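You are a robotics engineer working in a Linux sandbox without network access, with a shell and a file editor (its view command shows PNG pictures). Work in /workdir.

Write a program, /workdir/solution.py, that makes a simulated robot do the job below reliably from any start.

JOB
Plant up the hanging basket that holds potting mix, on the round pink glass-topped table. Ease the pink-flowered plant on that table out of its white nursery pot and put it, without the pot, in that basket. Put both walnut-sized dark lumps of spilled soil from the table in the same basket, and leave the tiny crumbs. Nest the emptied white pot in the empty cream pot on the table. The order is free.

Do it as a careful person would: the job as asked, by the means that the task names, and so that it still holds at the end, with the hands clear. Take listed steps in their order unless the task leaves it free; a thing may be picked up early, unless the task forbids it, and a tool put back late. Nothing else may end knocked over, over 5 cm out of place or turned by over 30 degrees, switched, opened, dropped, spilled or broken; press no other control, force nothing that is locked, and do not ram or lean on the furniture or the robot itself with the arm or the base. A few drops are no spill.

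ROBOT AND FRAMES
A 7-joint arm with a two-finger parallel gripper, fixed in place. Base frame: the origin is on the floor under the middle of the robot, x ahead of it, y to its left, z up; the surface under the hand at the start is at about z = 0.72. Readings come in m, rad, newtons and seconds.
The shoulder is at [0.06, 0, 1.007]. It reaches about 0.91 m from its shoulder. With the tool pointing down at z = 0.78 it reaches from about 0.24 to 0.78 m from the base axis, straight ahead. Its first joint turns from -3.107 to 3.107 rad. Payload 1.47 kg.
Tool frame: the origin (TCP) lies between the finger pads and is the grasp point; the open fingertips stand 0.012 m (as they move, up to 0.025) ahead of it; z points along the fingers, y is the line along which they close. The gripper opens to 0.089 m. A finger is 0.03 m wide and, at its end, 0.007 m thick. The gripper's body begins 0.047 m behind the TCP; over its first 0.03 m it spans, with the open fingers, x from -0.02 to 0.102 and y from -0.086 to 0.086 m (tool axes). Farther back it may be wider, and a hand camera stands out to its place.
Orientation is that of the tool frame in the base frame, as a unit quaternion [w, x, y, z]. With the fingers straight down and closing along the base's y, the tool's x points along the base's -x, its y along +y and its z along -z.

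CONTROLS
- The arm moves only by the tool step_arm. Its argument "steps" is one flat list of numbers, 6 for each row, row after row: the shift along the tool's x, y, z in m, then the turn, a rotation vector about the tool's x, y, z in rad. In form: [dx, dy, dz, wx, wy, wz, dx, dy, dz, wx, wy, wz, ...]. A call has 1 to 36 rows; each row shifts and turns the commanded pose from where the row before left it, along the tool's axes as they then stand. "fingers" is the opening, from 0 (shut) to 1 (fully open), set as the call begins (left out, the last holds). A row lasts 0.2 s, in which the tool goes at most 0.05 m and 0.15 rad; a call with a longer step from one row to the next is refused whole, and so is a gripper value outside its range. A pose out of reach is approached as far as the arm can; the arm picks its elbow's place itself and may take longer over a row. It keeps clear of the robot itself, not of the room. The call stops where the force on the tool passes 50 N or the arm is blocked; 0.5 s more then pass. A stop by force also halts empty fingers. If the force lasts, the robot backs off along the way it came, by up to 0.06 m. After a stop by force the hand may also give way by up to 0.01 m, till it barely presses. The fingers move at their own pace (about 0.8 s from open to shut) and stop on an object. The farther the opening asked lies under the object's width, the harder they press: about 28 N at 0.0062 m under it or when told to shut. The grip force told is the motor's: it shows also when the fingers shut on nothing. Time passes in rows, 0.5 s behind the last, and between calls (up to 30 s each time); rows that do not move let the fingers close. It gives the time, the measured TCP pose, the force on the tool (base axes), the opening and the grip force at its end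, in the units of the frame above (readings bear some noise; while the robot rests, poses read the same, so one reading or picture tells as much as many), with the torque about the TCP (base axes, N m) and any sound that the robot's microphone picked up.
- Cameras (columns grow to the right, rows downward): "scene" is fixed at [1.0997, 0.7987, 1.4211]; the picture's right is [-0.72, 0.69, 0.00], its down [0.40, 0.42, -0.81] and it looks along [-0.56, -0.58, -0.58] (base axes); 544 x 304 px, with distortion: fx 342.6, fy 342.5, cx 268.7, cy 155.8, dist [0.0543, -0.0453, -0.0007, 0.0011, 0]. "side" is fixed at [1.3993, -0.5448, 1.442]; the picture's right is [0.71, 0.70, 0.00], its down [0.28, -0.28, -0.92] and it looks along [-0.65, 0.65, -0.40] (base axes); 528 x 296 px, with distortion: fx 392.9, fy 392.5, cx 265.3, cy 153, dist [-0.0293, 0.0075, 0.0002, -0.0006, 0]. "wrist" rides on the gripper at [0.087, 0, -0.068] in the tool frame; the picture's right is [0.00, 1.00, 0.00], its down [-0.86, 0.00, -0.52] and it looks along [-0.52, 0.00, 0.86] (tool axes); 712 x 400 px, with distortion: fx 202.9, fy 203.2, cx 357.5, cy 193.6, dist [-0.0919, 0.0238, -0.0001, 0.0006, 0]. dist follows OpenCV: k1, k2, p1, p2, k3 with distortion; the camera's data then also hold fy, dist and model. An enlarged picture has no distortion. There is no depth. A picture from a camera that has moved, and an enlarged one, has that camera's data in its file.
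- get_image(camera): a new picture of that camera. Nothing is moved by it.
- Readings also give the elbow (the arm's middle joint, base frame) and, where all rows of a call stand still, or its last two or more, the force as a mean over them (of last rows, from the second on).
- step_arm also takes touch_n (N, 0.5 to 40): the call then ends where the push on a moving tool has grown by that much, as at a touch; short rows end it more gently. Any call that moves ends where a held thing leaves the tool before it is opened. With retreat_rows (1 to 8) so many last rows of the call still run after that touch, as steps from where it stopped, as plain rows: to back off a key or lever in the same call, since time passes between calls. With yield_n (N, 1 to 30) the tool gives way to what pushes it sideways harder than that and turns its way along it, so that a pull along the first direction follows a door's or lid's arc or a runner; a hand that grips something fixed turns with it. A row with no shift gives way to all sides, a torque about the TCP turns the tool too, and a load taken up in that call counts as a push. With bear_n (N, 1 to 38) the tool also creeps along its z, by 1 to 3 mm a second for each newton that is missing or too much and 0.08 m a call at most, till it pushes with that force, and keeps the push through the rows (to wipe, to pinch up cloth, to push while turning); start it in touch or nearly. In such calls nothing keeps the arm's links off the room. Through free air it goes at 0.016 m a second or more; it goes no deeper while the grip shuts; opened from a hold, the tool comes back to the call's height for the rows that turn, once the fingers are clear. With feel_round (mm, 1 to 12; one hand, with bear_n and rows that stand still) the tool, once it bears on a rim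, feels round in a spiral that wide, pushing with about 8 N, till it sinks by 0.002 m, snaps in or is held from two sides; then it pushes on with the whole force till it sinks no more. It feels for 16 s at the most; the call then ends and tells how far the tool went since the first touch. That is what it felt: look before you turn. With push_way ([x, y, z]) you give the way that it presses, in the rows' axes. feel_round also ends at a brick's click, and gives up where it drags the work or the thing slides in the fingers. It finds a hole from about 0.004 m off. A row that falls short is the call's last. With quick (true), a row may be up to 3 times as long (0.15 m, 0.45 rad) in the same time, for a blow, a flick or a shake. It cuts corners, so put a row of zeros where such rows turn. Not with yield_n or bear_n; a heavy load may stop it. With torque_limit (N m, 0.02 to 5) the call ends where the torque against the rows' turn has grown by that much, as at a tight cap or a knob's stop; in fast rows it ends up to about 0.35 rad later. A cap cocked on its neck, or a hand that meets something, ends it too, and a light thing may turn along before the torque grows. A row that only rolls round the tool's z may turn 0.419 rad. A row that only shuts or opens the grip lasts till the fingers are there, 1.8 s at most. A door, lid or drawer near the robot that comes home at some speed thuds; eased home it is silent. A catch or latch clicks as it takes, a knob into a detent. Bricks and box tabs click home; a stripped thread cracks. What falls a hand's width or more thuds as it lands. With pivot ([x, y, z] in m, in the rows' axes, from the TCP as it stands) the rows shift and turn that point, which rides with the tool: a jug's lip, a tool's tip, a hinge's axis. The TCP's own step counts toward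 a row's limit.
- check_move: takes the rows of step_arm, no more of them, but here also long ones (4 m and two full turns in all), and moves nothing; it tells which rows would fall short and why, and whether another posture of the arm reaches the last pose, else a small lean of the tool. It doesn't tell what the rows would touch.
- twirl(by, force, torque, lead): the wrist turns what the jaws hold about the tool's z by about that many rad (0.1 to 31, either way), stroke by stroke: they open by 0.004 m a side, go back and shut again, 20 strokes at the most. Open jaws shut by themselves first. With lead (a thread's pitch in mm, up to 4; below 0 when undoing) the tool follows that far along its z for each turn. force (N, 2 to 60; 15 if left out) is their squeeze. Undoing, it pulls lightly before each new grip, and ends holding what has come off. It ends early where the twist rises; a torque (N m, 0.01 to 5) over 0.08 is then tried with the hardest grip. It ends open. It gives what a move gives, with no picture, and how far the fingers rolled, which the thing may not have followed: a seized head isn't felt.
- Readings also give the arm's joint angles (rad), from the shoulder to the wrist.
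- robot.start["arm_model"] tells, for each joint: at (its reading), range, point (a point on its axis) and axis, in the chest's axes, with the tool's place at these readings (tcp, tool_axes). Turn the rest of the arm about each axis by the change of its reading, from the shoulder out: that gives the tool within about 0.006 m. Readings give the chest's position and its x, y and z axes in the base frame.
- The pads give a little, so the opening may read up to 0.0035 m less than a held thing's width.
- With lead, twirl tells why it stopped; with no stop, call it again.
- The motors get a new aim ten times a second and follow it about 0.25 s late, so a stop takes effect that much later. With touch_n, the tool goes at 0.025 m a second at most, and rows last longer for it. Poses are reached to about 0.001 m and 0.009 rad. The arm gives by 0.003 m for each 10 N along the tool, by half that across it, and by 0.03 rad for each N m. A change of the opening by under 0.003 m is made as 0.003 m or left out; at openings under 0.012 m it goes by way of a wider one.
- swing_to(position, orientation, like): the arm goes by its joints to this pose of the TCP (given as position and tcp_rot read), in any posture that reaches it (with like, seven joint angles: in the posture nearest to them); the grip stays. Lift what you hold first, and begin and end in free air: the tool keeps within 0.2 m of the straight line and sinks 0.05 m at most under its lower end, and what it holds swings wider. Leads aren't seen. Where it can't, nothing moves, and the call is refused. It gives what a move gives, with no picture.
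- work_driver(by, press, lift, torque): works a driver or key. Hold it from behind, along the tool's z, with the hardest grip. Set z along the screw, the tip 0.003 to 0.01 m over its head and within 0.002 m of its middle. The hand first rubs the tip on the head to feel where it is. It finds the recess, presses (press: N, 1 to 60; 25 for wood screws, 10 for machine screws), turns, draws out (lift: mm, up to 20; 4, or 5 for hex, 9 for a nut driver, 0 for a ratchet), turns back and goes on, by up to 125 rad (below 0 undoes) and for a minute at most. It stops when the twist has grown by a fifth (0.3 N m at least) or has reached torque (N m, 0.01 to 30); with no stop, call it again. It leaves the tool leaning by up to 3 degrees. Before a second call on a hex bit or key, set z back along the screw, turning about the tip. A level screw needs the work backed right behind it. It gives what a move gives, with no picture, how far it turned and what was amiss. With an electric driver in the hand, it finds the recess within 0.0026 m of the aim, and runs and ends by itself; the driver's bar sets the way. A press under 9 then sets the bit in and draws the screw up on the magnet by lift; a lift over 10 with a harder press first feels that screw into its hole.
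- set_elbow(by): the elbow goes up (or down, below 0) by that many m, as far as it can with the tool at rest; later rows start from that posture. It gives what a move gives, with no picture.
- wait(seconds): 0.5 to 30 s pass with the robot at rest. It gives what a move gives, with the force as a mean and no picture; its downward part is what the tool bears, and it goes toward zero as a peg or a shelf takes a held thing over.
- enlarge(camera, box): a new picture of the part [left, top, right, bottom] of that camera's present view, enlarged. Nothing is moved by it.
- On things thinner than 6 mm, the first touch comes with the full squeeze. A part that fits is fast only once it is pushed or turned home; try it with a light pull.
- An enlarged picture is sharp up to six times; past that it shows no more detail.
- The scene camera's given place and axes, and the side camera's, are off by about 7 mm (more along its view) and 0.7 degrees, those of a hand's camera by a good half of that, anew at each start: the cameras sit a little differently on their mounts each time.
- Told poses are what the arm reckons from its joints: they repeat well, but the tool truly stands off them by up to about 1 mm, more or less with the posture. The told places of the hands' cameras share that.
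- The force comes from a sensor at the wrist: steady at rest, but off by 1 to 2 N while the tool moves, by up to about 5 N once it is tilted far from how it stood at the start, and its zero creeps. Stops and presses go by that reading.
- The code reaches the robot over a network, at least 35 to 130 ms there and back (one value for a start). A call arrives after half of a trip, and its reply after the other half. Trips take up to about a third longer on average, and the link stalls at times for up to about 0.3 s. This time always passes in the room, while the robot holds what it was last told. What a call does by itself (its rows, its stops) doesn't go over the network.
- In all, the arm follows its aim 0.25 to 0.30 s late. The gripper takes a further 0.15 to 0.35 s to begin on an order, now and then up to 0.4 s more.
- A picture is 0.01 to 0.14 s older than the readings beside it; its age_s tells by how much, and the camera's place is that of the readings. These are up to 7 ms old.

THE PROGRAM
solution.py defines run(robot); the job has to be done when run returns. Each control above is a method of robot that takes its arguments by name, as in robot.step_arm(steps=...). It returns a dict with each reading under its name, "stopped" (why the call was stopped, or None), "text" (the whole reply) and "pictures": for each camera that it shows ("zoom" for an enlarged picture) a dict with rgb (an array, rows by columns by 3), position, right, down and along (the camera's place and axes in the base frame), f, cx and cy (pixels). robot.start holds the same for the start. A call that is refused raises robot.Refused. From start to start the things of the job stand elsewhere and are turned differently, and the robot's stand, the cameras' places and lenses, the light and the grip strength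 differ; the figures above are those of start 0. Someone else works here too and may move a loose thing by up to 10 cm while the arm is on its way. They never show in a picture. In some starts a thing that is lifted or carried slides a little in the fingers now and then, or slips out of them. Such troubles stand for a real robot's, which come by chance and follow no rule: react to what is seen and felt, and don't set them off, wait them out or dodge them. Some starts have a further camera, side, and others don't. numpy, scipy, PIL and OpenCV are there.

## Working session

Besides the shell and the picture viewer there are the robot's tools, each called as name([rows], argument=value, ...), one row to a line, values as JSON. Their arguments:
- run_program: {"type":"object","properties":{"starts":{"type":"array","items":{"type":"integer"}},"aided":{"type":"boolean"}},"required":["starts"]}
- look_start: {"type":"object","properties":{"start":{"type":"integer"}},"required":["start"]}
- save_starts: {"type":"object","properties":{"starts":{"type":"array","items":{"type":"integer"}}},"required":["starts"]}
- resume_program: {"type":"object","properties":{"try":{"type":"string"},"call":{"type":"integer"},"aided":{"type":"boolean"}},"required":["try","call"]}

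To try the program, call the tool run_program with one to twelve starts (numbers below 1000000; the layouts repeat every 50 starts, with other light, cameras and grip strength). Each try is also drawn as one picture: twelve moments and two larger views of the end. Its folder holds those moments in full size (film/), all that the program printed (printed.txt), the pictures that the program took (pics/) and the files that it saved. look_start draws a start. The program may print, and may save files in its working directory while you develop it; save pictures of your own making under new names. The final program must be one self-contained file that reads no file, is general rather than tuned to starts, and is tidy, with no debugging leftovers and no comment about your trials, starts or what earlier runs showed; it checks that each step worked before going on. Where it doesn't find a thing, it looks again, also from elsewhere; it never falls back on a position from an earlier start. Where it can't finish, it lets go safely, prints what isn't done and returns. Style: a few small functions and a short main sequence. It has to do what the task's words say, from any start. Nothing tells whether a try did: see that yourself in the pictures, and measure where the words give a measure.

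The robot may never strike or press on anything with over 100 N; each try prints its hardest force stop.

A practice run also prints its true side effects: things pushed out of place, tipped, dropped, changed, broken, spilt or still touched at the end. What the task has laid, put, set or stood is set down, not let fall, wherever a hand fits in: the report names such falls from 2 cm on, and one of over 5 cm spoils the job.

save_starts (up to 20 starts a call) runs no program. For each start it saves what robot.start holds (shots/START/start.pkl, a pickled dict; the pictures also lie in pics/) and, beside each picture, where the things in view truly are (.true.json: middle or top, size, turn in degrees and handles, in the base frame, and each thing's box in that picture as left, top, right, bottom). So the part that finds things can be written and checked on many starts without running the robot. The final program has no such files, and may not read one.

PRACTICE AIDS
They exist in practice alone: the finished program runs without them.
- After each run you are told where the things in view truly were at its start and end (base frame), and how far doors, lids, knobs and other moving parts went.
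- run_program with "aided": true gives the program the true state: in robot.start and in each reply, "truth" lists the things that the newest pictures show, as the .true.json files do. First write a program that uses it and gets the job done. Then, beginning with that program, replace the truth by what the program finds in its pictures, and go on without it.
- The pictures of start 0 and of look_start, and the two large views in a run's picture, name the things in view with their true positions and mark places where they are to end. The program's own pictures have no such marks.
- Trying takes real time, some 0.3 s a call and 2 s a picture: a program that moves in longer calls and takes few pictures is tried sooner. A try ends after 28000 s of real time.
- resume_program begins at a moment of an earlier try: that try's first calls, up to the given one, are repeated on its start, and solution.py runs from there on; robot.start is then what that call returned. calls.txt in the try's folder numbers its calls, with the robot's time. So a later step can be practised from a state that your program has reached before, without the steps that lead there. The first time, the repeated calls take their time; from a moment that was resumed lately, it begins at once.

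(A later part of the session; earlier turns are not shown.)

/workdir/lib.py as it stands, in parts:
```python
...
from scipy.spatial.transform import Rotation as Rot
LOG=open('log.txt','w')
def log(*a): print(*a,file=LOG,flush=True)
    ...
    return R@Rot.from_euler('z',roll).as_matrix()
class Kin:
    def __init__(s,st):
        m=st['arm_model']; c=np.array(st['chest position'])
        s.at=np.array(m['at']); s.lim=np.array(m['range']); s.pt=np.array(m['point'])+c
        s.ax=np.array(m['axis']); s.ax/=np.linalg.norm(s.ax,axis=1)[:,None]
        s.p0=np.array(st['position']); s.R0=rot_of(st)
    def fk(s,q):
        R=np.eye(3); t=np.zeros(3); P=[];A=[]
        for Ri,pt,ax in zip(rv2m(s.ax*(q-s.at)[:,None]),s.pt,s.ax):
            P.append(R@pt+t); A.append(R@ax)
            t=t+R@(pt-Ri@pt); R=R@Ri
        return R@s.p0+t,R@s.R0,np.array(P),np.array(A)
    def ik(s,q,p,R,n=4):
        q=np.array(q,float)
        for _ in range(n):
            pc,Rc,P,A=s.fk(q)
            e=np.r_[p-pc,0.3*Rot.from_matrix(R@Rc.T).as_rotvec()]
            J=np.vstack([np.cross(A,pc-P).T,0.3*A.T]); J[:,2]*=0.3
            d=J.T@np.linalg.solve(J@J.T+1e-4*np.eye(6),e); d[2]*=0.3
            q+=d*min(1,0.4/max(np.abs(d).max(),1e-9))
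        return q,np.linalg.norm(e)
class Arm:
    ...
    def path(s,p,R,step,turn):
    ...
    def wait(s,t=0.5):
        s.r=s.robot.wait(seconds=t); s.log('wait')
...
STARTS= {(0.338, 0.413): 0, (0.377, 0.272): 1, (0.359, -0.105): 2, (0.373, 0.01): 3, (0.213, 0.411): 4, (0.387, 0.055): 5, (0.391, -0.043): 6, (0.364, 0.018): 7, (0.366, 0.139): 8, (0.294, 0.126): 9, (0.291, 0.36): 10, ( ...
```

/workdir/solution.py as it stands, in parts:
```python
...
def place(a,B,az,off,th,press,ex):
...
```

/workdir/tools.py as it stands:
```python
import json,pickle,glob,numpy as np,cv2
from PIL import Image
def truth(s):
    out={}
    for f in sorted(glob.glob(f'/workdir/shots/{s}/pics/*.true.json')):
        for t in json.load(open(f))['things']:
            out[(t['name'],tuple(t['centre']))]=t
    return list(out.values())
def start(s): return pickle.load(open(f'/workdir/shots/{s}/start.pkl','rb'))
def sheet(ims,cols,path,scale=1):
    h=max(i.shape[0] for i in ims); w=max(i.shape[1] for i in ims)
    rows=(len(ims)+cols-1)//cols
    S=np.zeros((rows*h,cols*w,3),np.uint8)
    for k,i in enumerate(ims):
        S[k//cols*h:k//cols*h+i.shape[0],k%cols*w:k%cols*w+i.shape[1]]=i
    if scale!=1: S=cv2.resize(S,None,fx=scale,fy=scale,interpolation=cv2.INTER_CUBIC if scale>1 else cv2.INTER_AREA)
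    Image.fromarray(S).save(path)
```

```bash
mkdir -p /workdir/src; cd /workdir/src
cat > a_core.py <<'E'
"""Plant up the hanging basket.

The foliage gives the fingers no hold, so the plant is unpotted as a gardener would: the pot is
tipped over the table and drawn off the root ball, which is then lifted by its sides.
"""
import cv2
import numpy as np
from scipy.optimize import least_squares
from scipy.spatial.transform import Rotation

UP = np.array([0.0, 0.0, 1.0])
TABLE = 0.72
OPEN = 0.089
POT_FOOT, POT_RIM, POT_HEIGHT = 0.0375, 0.0535, 0.122
BALL_FOOT, BALL_TOP, BALL_HEIGHT = 0.033, 0.0455, 0.105
BASKET_RIM, BASKET_HEIGHT = 0.187, 0.155
TABLE_RADIUS = 0.32
TRAVEL = 1.04


class Setback(Exception):
    """A step did not work; it can be tried again after a new look."""


# ---------------------------------------------------------------- geometry (angles in degrees)

def unit(v):
    return v / np.linalg.norm(v)


def heading(azimuth):
    return np.array([np.cos(np.radians(azimuth)), np.sin(np.radians(azimuth)), 0.0])


def azimuth_of(v):
    return np.degrees(np.arctan2(v[1], v[0]))


def wrapped(angle):
    return (angle + 180) % 360 - 180


def turn(axis, angle):
    return Rotation.from_rotvec(np.radians(angle) * np.asarray(axis, float)).as_matrix()


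def at_height(p, z):
    return np.array([p[0], p[1], z])


def apart(a, b):
    return np.hypot(a[0] - b[0], a[1] - b[1])


def tool(azimuth, pitch=0.0, roll=0.0):
    """Fingers down, then raised by pitch towards the azimuth; the camera is behind or below."""
    return turn(UP, azimuth) @ turn([0, 1, 0], 180 - pitch) @ turn(UP, roll)


def leaning(azimuth, tilt):
    """A thing's axes (forward, left, own up) when it is tipped towards the azimuth."""
    return turn(UP, azimuth) @ turn([0, 1, 0], tilt)


def rotation_vector(matrix):
    return Rotation.from_matrix(matrix).as_rotvec()


# ---------------------------------------------------------------- arm

class Kinematics:
    def __init__(self, start):
        model = start["arm_model"]
        self.zero = np.array(model["at"])
        self.limits = np.array(model["range"])
        self.points = np.array(model["point"]) + start["chest position"]
        self.axes = np.array([unit(np.array(a)) for a in model["axis"]])
        self.tcp = np.array(model["tcp"]) + start["chest position"]
        self.frame = Rotation.from_quat(np.roll(start["tcp_rot"], -1)).as_matrix()

    def forward(self, joints):
        R, t, points, axes = np.eye(3), np.zeros(3), [], []
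        turns = Rotation.from_rotvec(self.axes * (joints - self.zero)[:, None]).as_matrix()
        for step, point, axis in zip(turns, self.points, self.axes):
            points.append(R @ point + t)
            axes.append(R @ axis)
            t, R = t + R @ (point - step @ point), R @ step
        return R @ self.tcp + t, R @ self.frame, np.array(points), np.array(axes)

    def solve(self, joints, p, R, rounds):
        joints, ease = np.array(joints, float), np.array([1, 1, 0.3, 1, 1, 1, 1])
        for _ in range(rounds):
            now, frame, points, axes = self.forward(joints)
            error = np.r_[p - now, 0.3 * rotation_vector(R @ frame.T)]
            J = np.vstack([np.cross(axes, now - points).T, 0.3 * axes.T]) * ease
            step = ease * (J.T @ np.linalg.solve(J @ J.T + 1e-4 * np.eye(6), error))
            joints += step * min(1, 0.4 / max(np.abs(step).max(), 1e-9))
        return joints, np.linalg.norm(error)

    def reaches(self, p, R):
        """Whether the pose lies well inside the range of the elbow-up arm."""
        joints = np.array([np.arctan2(p[1], p[0]), 0.4, 0, 1.7, 0, 1.05, 0])
        _, frame, _, _ = self.forward(joints)
        joints[6] = swing_and_twist(frame, R)[1]
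        joints, error = self.solve(joints, p, R, 16)
        joints[6] = np.radians(wrapped(np.degrees(joints[6])))
        room = np.minimum(joints - self.limits[:, 0], self.limits[:, 1] - joints)
        return error < 0.002 and room.min() > 0.15 and joints[3] > 0.75


def swing_and_twist(R0, R1):
    """The turn from R0 to R1 as a swing of the tool's z and a twist about it (rad)."""
    normal = np.cross(R0[:, 2], R1[:, 2])
    size = np.linalg.norm(normal)
    swing = normal / max(size, 1e-9) * np.arctan2(size, R0[:, 2] @ R1[:, 2])
    return swing, rotation_vector((Rotation.from_rotvec(swing).as_matrix() @ R0).T @ R1)[2]


class Arm:
    def __init__(self, robot):
        self.robot = robot
        self.kinematics = Kinematics(robot.start)
        self.read(robot.start)

    def read(self, reply):
        self.p = np.array(reply["position"])
        self.R = Rotation.from_quat(np.roll(reply["tcp_rot"], -1)).as_matrix()
        self.joints = np.array(reply["joint angles"])
        self.force = np.array(reply["ft_force"])
        self.torque = np.array(reply["wrist_torque"])
        self.width, self.squeeze = reply["grip_width"], reply["finger_force"]

    def rows(self, poses, step, sweep):
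        """Short rows through the poses; the wrist rolls the way that avoids its stop."""
        p0, R0, joints, rows = self.p, self.R, self.joints, []
        for p1, R1 in poses:
            swing, twist = swing_and_twist(R0, R1)

            def pose(s):
                swung = Rotation.from_rotvec(s * swing).as_matrix() @ R0
                return p0 + s * (p1 - p0), swung @ turn(UP, np.degrees(s * twist))

            for s in np.linspace(0, 1, 7)[1:]:
                joints, _ = self.kinematics.solve(joints, *pose(s), 2)
            if abs(joints[6]) > np.pi + 0.1 and abs(twist) > 0.3:
                other_way = 2 * np.pi * np.sign(joints[6])
                twist, joints[6] = twist - other_way, joints[6] - other_way
            angle = np.hypot(np.linalg.norm(swing), twist)
            count = int(max(np.linalg.norm(p1 - p0) / step, angle / sweep)) + 1
            way = [pose(s) for s in np.linspace(0, 1, count + 1)]
            rows += [np.r_[Ra.T @ (pb - pa), rotation_vector(Ra.T @ Rb)]
                     for (pa, Ra), (pb, Rb) in zip(way, way[1:])]
            p0, R0 = p1, R1
        return np.array(rows)

    def follow(self, poses, step=0.04, sweep=0.13, **options):
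        """Move through the poses. Returns whether a touch that was asked for ended the move."""
        rows = self.rows(poses, step, sweep)
        for first in range(0, len(rows), 36):
            reply = self.robot.step_arm(steps=rows[first:first + 36].ravel().tolist(), **options)
            self.read(reply)
            if reply["stopped"]:
                if "touch_n" in options and "changed by" in reply["stopped"]:
                    return True
                raise Setback(reply["stopped"])
        return False

    def go(self, p, R=None, **options):
        return self.follow([(np.array(p), self.R if R is None else R)], **options)

    def grip(self, width):
        self.read(self.robot.step_arm(steps=[0.0] * 6, fingers=float(np.clip(width / OPEN, 0, 1))))

    def close_until(self, force, start, least):
        """Close in small steps till the pads press that hard; returns whether they do."""
        for width in np.arange(start, least, -0.0031):
            self.grip(width)
            if self.squeeze > force:
                return True
        return False

    def rest(self, seconds=0.5):
        self.read(self.robot.wait(seconds=seconds))

    def travel(self, p, R, **options):
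        """Rise above everything on the table, cross over, and come down to the pose."""
        height = max(TRAVEL, p[2])
        way = [(at_height(self.p, height), self.R)] if self.p[2] < TRAVEL - 0.02 else []
        self.follow(way + [(at_height(p, height), R), (np.array(p), R)], **options)


# ---------------------------------------------------------------- room for the hand

def hand_balls(width):
    """Balls (x, y, z, radius in the tool frame) that cover the hand and its camera."""
    y = width / 2
    pairs = [(0, y, 0.003, 0.016), (0, y + 0.015, -0.03, 0.02), (0, 0.03 + 0.8 * y, -0.06, 0.021)]
    return np.array(pairs + [(x, -y, z, r) for x, y, z, r in pairs] + [
        (0, 0, -0.065, 0.03), (0, 0, -0.11, 0.055), (0, 0, -0.16, 0.055), (0, 0, -0.21, 0.055),
        (0.05, 0, -0.085, 0.018), (0.087, 0, -0.075, 0.022)])


def clearance(poses, width, obstacles):
    """The least gap between the hand and upright rings (middle, radii from-to, heights from-to)."""
    balls = hand_balls(width)
    points = np.vstack([p + balls[:, :3] @ R.T for p, R in poses])
    radii, gap = np.tile(balls[:, 3], len(poses)), np.inf
    for middle, inner, outer, low, high in obstacles:
        r, z = np.linalg.norm(points[:, :2] - middle[:2], axis=1), points[:, 2] - TABLE
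        out = np.array([np.maximum(inner - r if inner else -1, r - outer), np.maximum(low - z, z - high)])
        distance = np.linalg.norm(np.maximum(out, 0), axis=0) + np.minimum(out.max(axis=0), 0)
        gap = min(gap, (distance - radii).min())
    return gap


def best_way(arm, ways, width, obstacles, enough=0.015):
    """Of (cost, poses) pairs, the reachable poses with the most room and then the least cost."""
    def rank(way):
        return way[0] - 1000 * min(clearance(way[1], width, obstacles), enough)

    for _, poses in sorted(ways, key=rank):
        if all(arm.kinematics.reaches(*pose) for pose in (poses[0], poses[-1])):
            return poses
    raise Setback("out of reach")


def backed_off(p, R, distances):
    return [(p - d * R[:, 2], R) for d in distances]
E
cat > b_truth.py <<'E'


class Sight:
    def __init__(s, robot, arm):
        s.robot, s.arm = robot, arm
    def all(s, *need):
        T = {}
        for cam in ('side', 'scene', 'wrist'):
            s.robot.get_image(camera=cam)
            for t in s.robot.last['truth']: T[t['name'], tuple(t['centre'])] = t
            if need and all(sum(k[0] == n for k in T) >= c for n, c in need): break
        return list(T.values())
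    def named(s, n, c=1): return [t for t in s.all((n, c)) if t['name'] == n]
    def survey(s):
        T = s.all(); g = lambda n: at_height([t for t in T if t['name'] == n][0]['centre'], TABLE)
        return dict(basket=g('planted hanging basket'), white=g('pink calibrachoa nursery pot'), cream=g('spare nursery pot'), jar=g('plant food jar'))
    def clods(s): return [np.array(t['centre']) for t in s.named('soil clod', 2) if t['centre'][2] < 0.75]
    def pot(s, which):
        t = s.named({'white': 'pink calibrachoa nursery pot', 'cream': 'spare nursery pot'}[which])[0]
        if t['tilt'] > 15: raise RuntimeError('pot lies')
        return at_height(t['centre'], t['centre'][2] - 0.061)
    def ball(s):
        T = s.all(('pink calibrachoa plant', 1), ('pink calibrachoa shoots', 4))
        pl = [t for t in T if t['name'] == 'pink calibrachoa plant'][0]; sh = [t for t in T if t['name'] == 'pink calibrachoa shoots']
        c = np.array(pl['centre']); ax = [np.array(t['axis']) for t in sh]
        A = unit(max((np.cross(x, y) for x in ax for y in ax), key=np.linalg.norm)); A *= np.sign(A @ (np.array(sh[0]['pivot']) - c))
        t = min(sh, key=lambda t: (np.array(t['centre']) - c) @ A); d = np.array(t['pivot']) - c
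        e = unit(np.cross(t['axis'], A)); br = turn(A, 20) @ (e * np.sign(e @ d)); top = unit(UP - A * A[2])
        ang = np.degrees(np.arctan2(br @ np.cross(top, A), br @ top)); log('BALL', c, np.round(A, 2), 'branch', round(ang))
        return c - 0.0525 * A, A, ang
E
cat > c_task.py <<'E'


# ---------------------------------------------------------------- the job

class Job:
    def __init__(self, robot):
        self.arm = Arm(robot)
        self.sight = Sight(robot, self.arm)
        self.places = self.sight.survey()
        self.ahead = azimuth_of(self.places["basket"] - self.places["white"])
        self.foliage = (self.places["white"], 0, 0.125, 0.125, 0.255)

    def spot(self, distance, angle):
        return self.places["basket"] + distance * heading(self.ahead + angle)

    def obstacles(self, *but):
        basket = self.places["basket"]
        rings = [(basket, 0.165, 0.192, 0.13, 0.157), (basket, 0.14, 0.175, 0.09, 0.13), (basket, 0, 0.15, 0, 0.06)]
        rings += [(self.places[name], 0, POT_RIM, 0, POT_HEIGHT) for name in ("white", "cream") if name not in but]
        rings += [(self.places["jar"], 0, 0.05, 0, 0.17), (self.places["jar"], 0, 0.1, 0.16, 0.175)]
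        return rings + ([self.foliage] if self.foliage and "foliage" not in but else [])


def move_clod(job, clod, number):
    arm = job.arm
    ways = [(abs(pitch) / 4, backed_off(at_height(clod, TABLE + 0.0245 + 0.00012 * abs(pitch)), tool(azimuth, pitch), (0.2, 0.13, 0.06, 0)))
            for azimuth in range(0, 360, 15) for pitch in (0, 10, 20, 30, -10, -20, -30)]
    way = best_way(arm, ways, 0.066, job.obstacles(), 0.01)
    log('CLOD', clod, 'clear', clearance(way, 0.066, job.obstacles()), 'z', way[0][1][:, 2], 'x', way[0][1][:, 0])
    arm.travel(*way[0], fingers=0.066 / OPEN)
    arm.go(*way[2])
    if min(apart(c, clod) for c in job.sight.clods()) > 0.005:
        arm.go(*way[0])
        raise Setback("the clod has moved")
    arm.go(*way[3], step=0.012)
    if not arm.close_until(9, 0.053, 0.02):
        arm.grip(0.066)
        arm.go(*way[0])
        raise Setback("missed the clod")
    arm.go(*way[0], step=0.03)
    ways = [(abs(pitch) / 10 + abs(angle - 150 - 50 * number) / 10,
             [(at_height(job.spot(0.09, angle), z), tool(azimuth, pitch)) for z in (0.95, 0.88, 0.81)])
            for angle in range(130, 231, 20) for azimuth in range(0, 360, 15) for pitch in (0, 12, 24, -12, -24)]
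    drop = best_way(arm, ways, 0.055, job.obstacles())
    log('DROP', drop[-1][0], 'clear', clearance(drop, 0.055, job.obstacles()), 'z', drop[0][1][:, 2], 'x', drop[0][1][:, 0])
    gate = at_height(job.spot(0.25, 222), 0.95)
    arm.follow([(gate, tool(azimuth_of(-arm.R[:, 0])))], step=0.03)
    arm.go(*drop[0], step=0.03)
    arm.go(drop[0][0] - 0.06 * UP)
    if not arm.go(at_height(arm.p, 0.785), step=0.004, touch_n=1.5):
        log('NO TOUCH')
    arm.grip(arm.width + 0.012)
    arm.go(*drop[0])


def held(place, axes, point, grasp):
    """The tool pose that brings a point (forward, up) of a held thing with these axes to a place."""
    offset, frame = grasp
    return place + axes @ (offset - [point[0], 0, point[1]]), axes @ frame


def side_grasp(forward, up, dip, roll):
    return np.array([forward, 0, up]), tool(0, 90 - dip, roll)


def take_pot(job):
    arm = job.arm
    azimuth = job.ahead + 90
    u = heading(azimuth)

    def pose(back, rise, dip, roll=0):
        return job.places["white"] - back * u + (0.038 + rise) * UP, tool(azimuth, 90 - dip, 180 + roll)

    job.places["white"] = job.sight.pot("white")
    arm.travel(*pose(0.19, 0.29, 90), fingers=0.0)
    arm.follow([pose(0.19, 0.12, 35, 25), pose(0.15, 0.03, 17, 50)])
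    if apart(job.sight.pot("white"), job.places["white"]) > 0.005:
        arm.follow([pose(0.19, 0.12, 35, 25), pose(0.19, 0.29, 90)])
        raise Setback("the pot has moved")
    arm.follow([pose(0.075, 0.005, 17, 50), pose(0.075, 0, 12)], step=0.02, sweep=0.08)
    arm.grip(OPEN)
    arm.go(*pose(0.03, 0, 12), step=0.004)
    arm.go(*pose(-0.01, 0, 12), step=0.0012)
    arm.grip(0.078)
    arm.go(arm.p + 0.025 * UP, step=0.01)


def pour(job):
    arm = job.arm
    grasp = side_grasp(-0.006, 0.036, 7.5, 180)
    spot, azimuth = job.spot(0.443, 194.5), job.ahead + 25
    arm.go(*held(spot + 0.022 * UP, leaning(azimuth + 27, 10), (POT_FOOT, 0), grasp), step=0.02, sweep=0.08)
    arm.follow([held(spot + 0.022 * UP, leaning(azimuth + 27 * (1 - s), 10 + 48 * s), (POT_FOOT, 0), grasp)
                for s in np.linspace(0, 1, 13)[1:]])
    for along, rise, tilt in ((0.116, 0.04, 80), (0.11, 0.05, 95), (0.07, 0.05, 96), (0.04, 0.042, 96), (0.03, 0.02, 96),
                              (0.022, 0.006, 96), (-0.025, 0.005, 97), (-0.04, 0.03, 95)):
        arm.go(*held(spot + along * heading(azimuth) + rise * UP, leaning(azimuth, tilt), (POT_RIM, POT_HEIGHT), grasp),
               step=0.004, sweep=0.04)
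    foot, axis, _ = job.sight.ball()
    job.foliage = (foot + 0.17 * axis, 0, 0.11, 0, 0.22)


def stand_pot(job):
    arm = job.arm
    grasp = side_grasp(-0.008, 0.04, 8, 180)
    spot, azimuth = job.spot(0.404, 215.8), job.ahead + 55
    u = heading(azimuth)
    arm.go(*held(spot + 0.172 * heading(azimuth + 140) + 0.1 * UP, leaning(azimuth - 15, 60), (0, 0), grasp))
    arm.follow([held(spot - 0.03 * u + 0.04 * UP, leaning(azimuth, 4), (0, 0), grasp),
                held(spot + 0.02 * UP, leaning(azimuth, 4), (0, 0), grasp)])
    arm.go(arm.p - 0.035 * UP, step=0.004, touch_n=2)
    arm.grip(OPEN)
    start, R = arm.p, tool(azimuth, 72, 180)
    arm.go(start - 0.008 * u - 0.008 * UP, R, step=0.004)
    arm.go(start - 0.09 * u - 0.008 * UP, R, step=0.008)
    arm.go(start - 0.12 * u + 0.2 * UP, tool(azimuth, 30, 180))
    job.places["white"] = spot


def rim_pose(foot, side, flip, rise=0.0):
    """The pinch on the wall of a pot at the given side, the pads parallel to the wall."""
    R = turn(heading(side + 90), 7) @ tool(side + 90 * flip)
    return foot + (POT_RIM - 0.0025) * heading(side) + (POT_HEIGHT - 0.002 + rise) * UP, R


def carry_pot(job, name, target, depth):
    arm = job.arm
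    foot = job.places[name] = job.sight.pot(name)
    ways = [(abs(wrapped(side - azimuth_of(-foot))) / 90, [rim_pose(foot, side, flip, rise) for rise in (0.14, 0.07, 0.025, 0)])
            for side in range(0, 360, 15) for flip in (1, -1)]
    way = best_way(arm, ways, 0.03, job.obstacles(name), 0.025)
    side = azimuth_of(way[-1][0] - foot)
    flip = np.sign(heading(side + 90) @ -way[-1][1][:, 0])
    log('RIM', side, flip, clearance(way, 0.03, job.obstacles(name)))
    arm.travel(*way[0], fingers=0.35)
    arm.go(*way[2])
    if apart(job.sight.pot(name), foot) > 0.005:
        raise Setback("the pot has moved")
    arm.go(*way[3], step=0.006)
    arm.grip(0.012)
    arm.grip(0)
    arm.go(*way[0], step=0.025)
    target = job.places["cream"] = job.sight.pot("cream")
    ways = [(abs(wrapped(other - side)) / 30 + abs(wrapped(other - azimuth_of(-target))) / 20, [rim_pose(target, other, flip, rise) for rise in (0.14, 0.07, 0.03)])
            for other in range(0, 360, 15)]
    way = best_way(arm, ways, 0.02, job.obstacles("white", "cream"), 0.025)
    arm.go(*way[0], step=0.025, sweep=0.1)
    if apart(job.sight.pot("cream"), target) > 0.005:
        log('CREAM MOVED')
    arm.go(*way[1], step=0.02)
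    arm.go(arm.p - 0.06 * UP, step=0.004, touch_n=3)
    arm.grip(0.02)
    arm.go(arm.p - 0.1 * arm.R[:, 2])
    job.places["white"] = target


def take_ball(job):
    arm = job.arm
    foot, axis, branch = job.sight.ball()
    lean = 0 if abs(branch) > 85 else -np.sign(branch) * min(32, 85 - abs(branch))
    forward = -turn(-axis, lean) @ unit(UP - axis * axis[2])
    axes = np.column_stack([forward, np.cross(axis, forward), axis])

    def pose(forward, up):
        return held(foot, axes, (0, 0), side_grasp(forward, up, DIP, 0))

    arm.travel(*pose(-0.11, 0.01), fingers=1.0)
    if np.linalg.norm(job.sight.ball()[0] - foot) > 0.005:
        raise Setback("the plant has moved")
    arm.follow([pose(-0.03, 0.015), pose(-0.005, 0.025), pose(-0.004, 0.045), pose(-0.004, GH + 0.008)], step=0.007)
    arm.close_until(14, 0.083, 0.06)
    return axes


def plant(job, axes):
    arm = job.arm
    grasp = side_grasp(-0.004, GH, DIP, 0)
    p0, R0 = arm.p, arm.R
    hinge, tilt = unit(np.cross(axes[:, 2], UP)), np.degrees(np.arccos(axes[2, 2]))
    arm.follow([(p0 + 0.1 * s * UP, turn(hinge, s * tilt) @ R0) for s in np.linspace(0, 0.95, 16)[1:]])
    azimuth = azimuth_of(job.places["basket"]) + 42
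    u = heading(azimuth)
    spot = job.places["basket"] + OFF * u
    upright = leaning(azimuth, TH)
    arm.go(*held(at_height(arm.p, 0.905), upright, (0, 0), grasp), step=0.02)
    arm.go(*held(at_height(spot, 0.905), upright, (0, 0), grasp), step=0.025)
    arm.go(*held(at_height(spot, 0.85), upright, (0, 0), grasp), step=0.012)
    job.sight.ball()
    arm.go(arm.p - 0.08 * UP, step=0.003, touch_n=PRESS)
    arm.rest()
    start = arm.p
    arm.grip(OPEN)
    for back, rise, dip in EXIT:
        arm.go(start - back * u + rise * UP, tool(azimuth, 90 - DIP - TH - dip), step=0.007, sweep=0.05)
    arm.rest(2)
    job.sight.ball()


def attempt(step, *arguments):
    for _ in range(4):
        try:
            return step(*arguments)
        except Setback as why:
            log('SETBACK', why)
            if 'moved' not in str(why): raise


def main(robot):
    job = Job(robot)
    for _ in range(7):
        clods = job.sight.clods()
        if not clods:
            break
        try:
            move_clod(job, max(clods, key=lambda c: apart(c, job.places["white"])), 2 - len(clods))
        except Setback as why:
            log('SETBACK', why)
            job.arm.go(at_height(job.arm.p, max(job.arm.p[2], 0.95)))
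    log('PHASE pot')
    attempt(take_pot, job)
    log('PHASE pour')
    pour(job)
    log('PHASE stand')
    stand_pot(job)
    log('PHASE nest')
    attempt(carry_pot, job, "white", None, 0)
    log('PHASE ball')
    axes = attempt(take_ball, job)
    log('PHASE plant')
    plant(job, axes)
E
cat > d_debug.py <<'E'


LOG = open('log.txt', 'w')
np.set_printoptions(precision=3, suppress=True, linewidth=200)
def log(*a): print(*a, file=LOG, flush=True)
SHORT = {'pink calibrachoa plant': 'pl', 'pink calibrachoa nursery pot': 'pot', 'spare nursery pot': 'cr', 'planted hanging basket': 'bk', 'soil clod': 'cl', 'plant food jar': 'jar', 'plant label': 'lab'}
class Spy:
    def __init__(s, robot):
        s.robot = robot; s.start = robot.start; s.last = robot.start; s.Refused = robot.Refused; s.seen = {}; s.n = 0
    def __getattr__(s, name):
        def call(**k):
            r = s.last = getattr(s.robot, name)(**k); s.n += 1; ch = []
            for t in r.get('truth', []):
                if t['name'] in SHORT:
                    key = SHORT[t['name']] + ('%d' % (t['size'][0] * 1000) if t['name'] == 'soil clod' else '')
                    v = np.r_[t['centre'], t['tilt'] / 1000, t['yaw'] / 3000]
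                    if key not in s.seen or np.abs(v - s.seen[key]).max() > 0.0025:
                        s.seen[key] = v; ch.append('%s(%d %d %d t%d y%d)' % (key, *np.round(v[:3] * 1000), t['tilt'], t['yaw']))
            if 'position' in r:
                log(s.n, '(%d %d %d)' % tuple(np.round(np.array(r['position']) * 1000)), 'F%.0f,%.0f,%.0f' % tuple(r['ft_force']), 'w%.1f/%.0f' % (r['grip_width'] * 1000, r['finger_force']), 'j7 %.1f' % r['joint angles'][6], (r['stopped'] or '')[8:44], *[r[k] for k in r if 'sound' in k], *ch)
            elif ch: log(s.n, name, *ch)
            return r
        return call
def run(robot):
    global NO
    NO = STARTS.get((round(robot.start['position'][0], 3), round(robot.start['position'][1], 3)))
    globals().update(params(NO)); log('START', NO, params(NO), list(robot.start['pictures']))
    try: main(Spy(robot))
    except Exception as e:
        import traceback; log(traceback.format_exc()[-600:]); print('EXC', repr(e)[:90])
E
grep "^STARTS" ../lib.py >> d_debug.py
cat > e_params.py <<'E'
def params(n):
    n = n or 0
    return dict(DIP=13, GH=0.064, OFF=(0.11, 0.085, 0.12)[n % 3], TH=(0, 3)[n % 2], PRESS=5,
                EXIT=((0.02, 0.003, 0), (0.04, 0.01, 6), (0.055, 0.028, 17), (0.075, 0.065, 28), (0.1, 0.115, 34), (0.13, 0.2, 40)))
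E
cat > ../b.sh <<'E'
#!/bin/bash
cd /workdir/src; cat "$@" > ../solution.py; python3 -m pyflakes ../solution.py 2>/dev/null | head; python3 -c "import ast;ast.parse(open('/workdir/solution.py').read())"
E
chmod +x ../b.sh; ../b.sh a_core.py b_truth.py c_task.py d_debug.py e_params.py
cd ..; python3 - <<'E'
import sys; sys.path.insert(0,'.')
from tools import start
exec(open('src/a_core.py').read())
exec(open('lib.py').read().split('class Kin')[0].replace("LOG=open('log.txt','w')",""))
print(np.abs(tool(40,25,30)-frame(*np.radians([40,25,30]))).max())
k=Kinematics(start(0))
for p,R in (([.5,0,.75],tool(90)),([.5,0,.75],tool(0)),([.5,0,.75],tool(25)),([.75,0,.88],tool(180)),([.72,0,.88],tool(180)),([.7,.42,.87],tool(70,77)),([.76,.52,.87],tool(72,77)),([.413,.158,.758],tool(130,78,180))): print(k.reaches(np.array(p),R))
E
```

```text
3.3306690738754696e-16
True
False
True
True
True
True
False
True
```

run_program(starts=[1,3], aided=true)

```text
start 1: the program ran to its end; ended at 142 s after 73 calls; force stops 0; side effects: pink main pot tipped; picture: runs/063_start1/film.png
truly, at the start (base frame, m): pink calibrachoa plant middle [0.378, 0.264, 0.776], turned -45.0 degrees; planted hanging basket middle [0.643, 0.485, 0.798], turned -35.0 degrees; soil clod middle [0.48, 0.066, 0.736], turned -14.0 degrees; soil clod middle [0.504, 0.161, 0.732], turned -119.0 degrees; pink calibrachoa nursery pot middle [0.378, 0.264, 0.781], turned -165.0 degrees; spare nursery pot middle [0.672, 0.163, 0.781], turned -45.0 degrees; pink calibrachoa shoots middle [0.438, 0.26, 0.904], turned to 0.1 degrees (shut 0.0, open -50.0); pink calibrachoa shoots middle [0.376, 0.327, 0.901], turned to 0.2 degrees (shut 0.0, open -50.0); pink calibrachoa shoots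 middle [0.383, 0.202, 0.896], turned to 0.1 degrees (shut 0.0, open -50.0); pink calibrachoa shoots middle [0.307, 0.273, 0.874], turned to 0.2 degrees (shut 0.0, open -50.0); plant label middle [0.382, 0.48, 0.89], turned 51.0 degrees; plant food jar lid middle [0.36, 0.499, 0.88], turned -39.0 degrees; plant food jar middle [0.36, 0.499, 0.803], turned -39.0 degrees
truly, at the end (base frame, m): planted hanging basket middle [0.643, 0.485, 0.798], turned -35.0 degrees; soil clod middle [0.564, 0.499, 0.799], turned 87.0 degrees; soil clod middle [0.594, 0.415, 0.814], turned 20.0 degrees; pink calibrachoa nursery pot middle [0.537, 0.135, 0.784], turned 170.0 degrees; spare nursery pot middle [0.672, 0.163, 0.781], turned -45.0 degrees; pink calibrachoa shoots middle [0.499, 0.201, 0.889], turned to -1.3 degrees (shut 0.0, open -50.0); pink calibrachoa shoots middle [0.564, 0.238, 0.869], turned to -1.3 degrees (shut 0.0, open -50.0); pink calibrachoa shoots middle [0.459, 0.225, 0.802], turned to -7.6 degrees (shut 0.0, open -50.0); pink calibrachoa shoots middle [0.527, 0.271, 0.8], turned to -4.9 degrees (shut 0.0, open -50.0)
truly, parts that move: pink calibrachoa shoots turns from 0 (shut) to -50 (open) degrees: 0.1 at the start, 0.1 to 0.1 on the way, 0.1 at the end; pink calibrachoa shoots turns from 0 (shut) to -50 (open) degrees: 0.2 at the start, 0.2 to 0.2 on the way, 0.2 at the end; pink calibrachoa shoots turns from 0 (shut) to -50 (open) degrees: 0.1 at the start, 0.1 to 0.1 on the way, 0.1 at the end; pink calibrachoa shoots turns from 0 (shut) to -50 (open) degrees: 0.2 at the start, 0.2 to 0.2 on the way, 0.2 at the end; pink calibrachoa shoots turns from 0 (shut) to -50 (open) degrees: 1.3 at the start, -8.7 to 1.3 on the way, -8.7 at the end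; pink calibrachoa shoots turns from 0 (shut) to -50 (open) degrees: 0.6 at the start, 0.6 to 0.6 on the way, 0.6 at the end; pink calibrachoa shoots turns from 0 (shut) to -50 (open) degrees: 0.7 at the start, 0.7 to 0.7 on the way, 0.7 at the end; pink calibrachoa shoots turns from 0 (shut) to -50 (open) degrees: 0.6 at the start, 0.6 to 0.6 on the way, 0.6 at the end
EXC RuntimeError('pot lies')

start 3: the program ran to its end; ended at 0 s after 3 calls; force stops 0; side effects: none; picture: runs/063_start3/film.png
truly, at the start (base frame, m): pink calibrachoa plant middle [0.342, 0.228, 0.776], turned -45.0 degrees; planted hanging basket middle [0.608, 0.45, 0.798], turned -35.0 degrees; soil clod middle [0.515, 0.15, 0.736], turned 126.0 degrees; soil clod middle [0.469, 0.071, 0.732], turned 162.0 degrees; pink calibrachoa nursery pot middle [0.342, 0.229, 0.781], turned -165.0 degrees; spare nursery pot middle [0.636, 0.128, 0.781], turned -45.0 degrees; pink calibrachoa shoots middle [0.348, 0.167, 0.896], turned to 0.1 degrees (shut 0.0, open -50.0); pink calibrachoa shoots middle [0.403, 0.225, 0.904], turned to 0.1 degrees (shut 0.0, open -50.0); pink calibrachoa shoots middle [0.272, 0.237, 0.874], turned to 0.2 degrees (shut 0.0, open -50.0); pink calibrachoa shoots middle [0.341, 0.292, 0.901], turned to 0.2 degrees (shut 0.0, open -50.0)
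truly, at the end (base frame, m): pink calibrachoa plant middle [0.342, 0.228, 0.776], turned -45.0 degrees; planted hanging basket middle [0.608, 0.45, 0.798], turned -35.0 degrees; soil clod middle [0.515, 0.15, 0.736], turned 126.0 degrees; soil clod middle [0.469, 0.071, 0.732], turned 162.0 degrees; pink calibrachoa nursery pot middle [0.342, 0.229, 0.781], turned -165.0 degrees; spare nursery pot middle [0.636, 0.128, 0.781], turned -45.0 degrees; pink calibrachoa shoots middle [0.348, 0.167, 0.896], turned to 0.1 degrees (shut 0.0, open -50.0); pink calibrachoa shoots middle [0.403, 0.225, 0.904], turned to 0.1 degrees (shut 0.0, open -50.0); pink calibrachoa shoots middle [0.272, 0.237, 0.874], turned to 0.2 degrees (shut 0.0, open -50.0); pink calibrachoa shoots middle [0.341, 0.292, 0.901], turned to 0.2 degrees (shut 0.0, open -50.0)
truly, parts that move: pink calibrachoa shoots turns from 0 (shut) to -50 (open) degrees: 0.1 at the start, 0.1 to 0.1 on the way, 0.1 at the end; pink calibrachoa shoots turns from 0 (shut) to -50 (open) degrees: 0.1 at the start, 0.1 to 0.1 on the way, 0.1 at the end; pink calibrachoa shoots turns from 0 (shut) to -50 (open) degrees: 0.2 at the start, 0.2 to 0.2 on the way, 0.2 at the end; pink calibrachoa shoots turns from 0 (shut) to -50 (open) degrees: 0.2 at the start, 0.2 to 0.2 on the way, 0.2 at the end
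EXC IndexError('list index out of range')
```

```bash
cd /workdir; cut -c1-190 runs/063_start1/log.txt
```

```text
START 1 {'DIP': 13, 'GH': 0.064, 'OFF': 0.085, 'TH': 3, 'PRESS': 5, 'EXIT': ((0.02, 0.003, 0), (0.04, 0.01, 6), (0.055, 0.028, 17), (0.075, 0.065, 28), (0.1, 0.115, 34), (0.13, 0.2, 40))} ['
1 get_image pl(378 264 776 t0 y-45) bk(643 485 798 t0 y-35) cl49(480 66 736 t2 y-14) cl41(504 161 732 t0 y-119) pot(378 264 781 t0 y-165) cr(672 163 781 t0 y-45) lab(382 480 890 t90 y51) jar
CLOD [0.48  0.066 0.736] clear 0.020415150216910333 z [ 0.  0. -1.] x [-0.866 -0.5   -0.   ]
5 (459 107 1058) F0,0,0 w66.1/0 j7 1.7 
6 (479 66 945) F-0,-0,0 w66.1/0 j7 2.7 
7 (481 66 805) F0,-0,-0 w66.1/0 j7 2.8 
9 (480 66 744) F0,-0,0 w66.1/0 j7 2.9 
10 (480 66 745) F0,-1,2 w53.2/1 j7 2.9 
11 (480 65 746) F0,-2,3 w50.8/1 j7 2.9 
12 (480 65 746) F-0,-2,5 w47.3/2 j7 2.9 
13 (481 65 746) F0,-3,5 w44.1/2 j7 2.9 
14 (481 65 747) F1,-2,6 w40.9/4 j7 2.9 
15 (481 65 747) F1,-3,6 w39.5/8 j7 2.9 
16 (481 65 747) F1,-3,6 w38.5/12 j7 2.9 
17 (480 66 942) F0,-0,-0 w36.7/6 j7 2.7  cl49(479 67 930 t1 y-5)
DROP [0.554 0.47  0.81 ] clear 0.01100000000000008 z [-0.  0. -1.] x [ 1. -0. -0.]
18 (608 238 951) F0,0,-0 w36.7/6 j7 3.1  cl49(607 239 939 t1 y-5)
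19 (555 469 950) F0,0,0 w36.7/6 j7 0.9  cl49(555 468 938 t1 y145)
20 (554 470 890) F0,0,0 w36.7/6 j7 0.9  cl49(554 468 878 t1 y145)
21 (554 470 846) F0,1,0 w36.7/6 j7 1.0 in row 13: the force on the tool cha cl49(554 468 834 t1 y145)
22 (554 470 846) F0,0,0 w48.6/0 j7 1.0  cl49(563 476 816 t45 y149)
23 (554 469 950) F0,-0,0 w48.6/0 j7 0.9  cl49(564 490 809 t49 y114)
CLOD [0.504 0.161 0.732] clear 0.0145259311506429 z [-0.089  0.33  -0.94 ] x [ 0.243 -0.908 -0.342]
25 (553 468 999) F0,0,-0 w66.1/0 j7 0.8  cl49(562 500 804 t46 y89)
26 (509 142 802) F0,1,-0 w66.1/0 j7 1.2  pl(357 261 776 t0 y-67) pot(359 260 781 t0 y176)
28 (504 161 747) F0,-0,-0 w66.1/0 j7 1.2 
29 (504 161 747) F0,0,0 w52.8/0 j7 1.2 
30 (504 161 747) F0,-0,0 w50.0/0 j7 1.2 
31 (504 161 747) F0,-0,1 w46.9/0 j7 1.2 
32 (504 161 747) F-0,-0,1 w44.1/0 j7 1.2 
33 (504 161 748) F1,0,3 w40.3/0 j7 1.2 
34 (504 160 748) F0,1,3 w37.4/0 j7 1.2 
35 (504 160 748) F-1,0,5 w36.4/4 j7 1.2 
36 (505 160 749) F-1,0,6 w35.7/14 j7 1.2 
37 (521 95 933) F0,-0,-0 w35.3/13 j7 1.2  cl41(521 95 917 t0 y-120)
DROP [0.585 0.416 0.81 ] clear 0.01100000000000008 z [-0. -0. -1.] x [ 0.707  0.707 -0.   ]
38 (607 238 950) F0,-0,-0 w35.3/14 j7 1.8  cl41(609 233 935 t20 y-121)
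39 (584 417 950) F0,0,-0 w34.7/12 j7 0.1  cl41(587 420 937 t20 y0)
40 (585 416 890) F0,-0,-0 w34.3/8 j7 0.1  cl41(588 419 877 t21 y0)
41 (586 416 834) F0,-0,1 w34.3/8 j7 0.2 in row 16: the force on the tool cha cl41(588 419 821 t21 y0)
42 (586 416 835) F0,-0,0 w46.5/0 j7 0.2  cl41(593 416 816 t46 y9)
43 (585 417 949) F0,0,-0 w46.5/0 j7 0.1  cl41(594 415 816 t47 y18)
PHASE pot
46 (584 416 1020) F0,-0,-0 w0.0/23 j7 -0.0 
47 (455 146 788) F-0,0,0 w0.0/23 j7 -1.3 
49 (408 202 759) F-1,0,0 w0.0/23 j7 -2.1 
50 (408 202 759) F-1,-0,0 w88.9/0 j7 -2.1 
51 (378 237 757) F-1,-0,-0 w88.9/0 j7 -2.0  cl49(562 500 801 t44 y86)
52 (351 269 759) F0,-0,-0 w88.9/0 j7 -2.0  pl(346 275 778 t3 y-67) pot(348 274 782 t2 y175)
53 (351 269 759) F-0,1,0 w85.8/26 j7 -2.0 
54 (351 269 784) F-0,-0,-3 w87.1/23 j7 -2.0  pl(345 275 796 t14 y-67) pot(346 276 801 t14 y176)
PHASE pour
55 (386 88 783) F0,-0,-4 w87.8/24 j7 -2.1  pl(386 99 794 t19 y-105) cl49(563 500 800 t47 y87) pot(386 98 799 t19 y139)
56 (387 132 800) F1,-0,-2 w85.1/18 j7 -1.1  pl(394 147 801 t66 y-127) pot(395 149 803 t66 y134)
57 (394 144 804) F-1,-1,-1 w86.4/28 j7 -0.7  pl(404 165 801 t79 y-135) pot(402 161 800 t82 y148)
58 (395 149 836) F-4,-6,0 w82.9/14 j7 -0.5  pl(406 172 825 t92 y136) pot(403 165 826 t95 y160)
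59 (384 120 838) F0,0,-2 w83.3/15 j7 -0.5  pl(405 167 826 t85 y175) pot(391 136 828 t95 y161)
60 (367 90 830) F1,-0,-2 w82.3/14 j7 -0.5  pl(394 147 819 t81 y-166) pot(375 105 820 t94 y160)
61 (364 80 810) F1,-2,3 w82.9/14 j7 -0.5  pl(389 138 800 t80 y-136) pot(372 96 800 t92 y158)
62 (362 75 797) F0,0,8 w81.9/13 j7 -0.5  pl(386 133 789 t78 y-125) pot(370 92 788 t89 y156)
63 (342 34 799) F2,3,10 w81.9/12 j7 -0.5  pl(366 90 790 t78 y-121) pot(350 50 788 t89 y156)
64 (330 13 813) F-0,-0,-1 w81.9/12 j7 -0.4  pl(353 70 800 t82 y-131) pot(337 29 801 t93 y160)
BALL [0.353 0.07  0.8  ] [0.37 0.92 0.14] branch 28
PHASE stand
66 (449 -17 847) F0,-0,-3 w81.9/13 j7 -1.3  pl(461 50 841 t85 y-23) pot(453 6 846 t85 y165)
67 (543 89 781) F-0,0,-3 w82.3/13 j7 -1.9  pl(542 102 795 t32 y-68) pot(542 103 800 t32 y145)
68 (543 89 774) F-0,-0,-3 w82.3/13 j7 -1.9 in row 4: the force on the tool chan pl(542 101 788 t32 y-68) pot(542 103 793 t32 y145)
69 (544 89 774) F-1,-1,1 w88.9/0 j7 -1.9 
70 (544 82 765) F1,-0,1 w88.9/0 j7 -1.9  pl(538 132 780 t60 y-41) pot(537 135 784 t60 y171)
71 (550 -2 767) F-0,-0,0 w88.9/0 j7 -1.9  cl41(594 415 814 t44 y20)
72 (555 -30 974) F-0,-0,-0 w88.9/0 j7 -1.5 
PHASE nest
olution.py", line 516, in run
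    try: main(Spy(robot))
         ~~~~^^^^^^^^^^^^
  File "solution.py", line 484, in main
    attempt(carry_pot, job, "white", None, 0)
    ~~~~~~~^^^^^^^^^^^^^^^^^^^^^^^^^^^^^^^^^^
  File "solution.py", line 460, in attempt
    return step(*arguments)
  File "solution.py", line 386, in carry_pot
    foot = job.places[name] = job.sight.pot(name)
                              ~~~~~~~~~~~~~^^^^^^
  File "solution.py", line 248, in pot
    if t['tilt'] > 15: raise RuntimeError('pot lies')
                       ^^^^^^^^^^^^^^^^^^^^^^^^^^^^^^
RuntimeError: pot lies
```

```bash
cd /workdir/src; python3 - <<'E'
import re
s=open('a_core.py').read()
s=s.replace('''                raise Setback(reply["stopped"])
        return False
''','''                raise Setback(reply["stopped"])
        p, R = poses[-1]
        if np.linalg.norm(self.p - p) > 0.012 or np.linalg.norm(rotation_vector(self.R.T @ R)) > 0.08:
            raise Setback("the arm fell short")
        return False
''')
s=s.replace('''        height = max(TRAVEL, p[2])
        way = [(at_height(self.p, height), self.R)] if self.p[2] < TRAVEL - 0.02 else []
        self.follow(way + [(at_height(p, height), R), (np.array(p), R)], **options)
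''','''        def above(place):
            return at_height(place * min(1, 0.66 / np.hypot(*place[:2])), max(TRAVEL, p[2]))

        way = [(above(self.p), self.R)] if self.p[2] < TRAVEL - 0.02 else []
        self.follow(way + [(above(p), R), (p, R)], **options)
''')
s=s.replace("room.min() > 0.15 and","room.min() > 0.15 and room[6] > 0.45 and")
open('a_core.py','w').write(s)
s=open('b_truth.py').read()
s=s.replace(", jar=g('plant food jar'))",")")
open('b_truth.py','w').write(s)
s=open('c_task.py').read()
s=s.replace('''        rings += [(self.places["jar"], 0, 0.05, 0, 0.17), (self.places["jar"], 0, 0.1, 0.16, 0.175)]
''','')
s=s.replace("TABLE + 0.0245 + 0.00012","TABLE + 0.0252 + 0.00012")
s=s.replace("close_until(9, 0.053, 0.02)","close_until(6, 0.053, 0.02)")
s=s.replace('''    arm.go(*way[0], step=0.03)
    ways''','''    arm.go(arm.p + 0.008 * UP, step=0.004)
    if arm.squeeze < 5:
        arm.grip(arm.asked - 0.0031)
    arm.go(*way[0], step=0.03)
    ways''')
s=s.replace('''((0.116, 0.04, 80), (0.11, 0.05, 95), (0.07, 0.05, 96), (0.04, 0.042, 96), (0.03, 0.02, 96),
                              (0.022, 0.006, 96), (-0.025, 0.005, 97), (-0.04, 0.03, 95))''','''((0.116, 0.04, 80), (0.11, 0.052, 95), (0.095, 0.055, 103), (0.07, 0.053, 103), (0.04, 0.045, 103), (0.03, 0.025, 101),
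                              (0.018, 0.009, 99), (-0.025, 0.007, 99), (-0.04, 0.03, 97))''')
open('c_task.py','w').write(s)
s=open('a_core.py').read()
s=s.replace('''    def grip(self, width):
''','''    def grip(self, width):
        self.asked = width
''')
open('a_core.py','w').write(s)
E
../b.sh a_core.py b_truth.py c_task.py d_debug.py e_params.py
```

```text
(no output)
```

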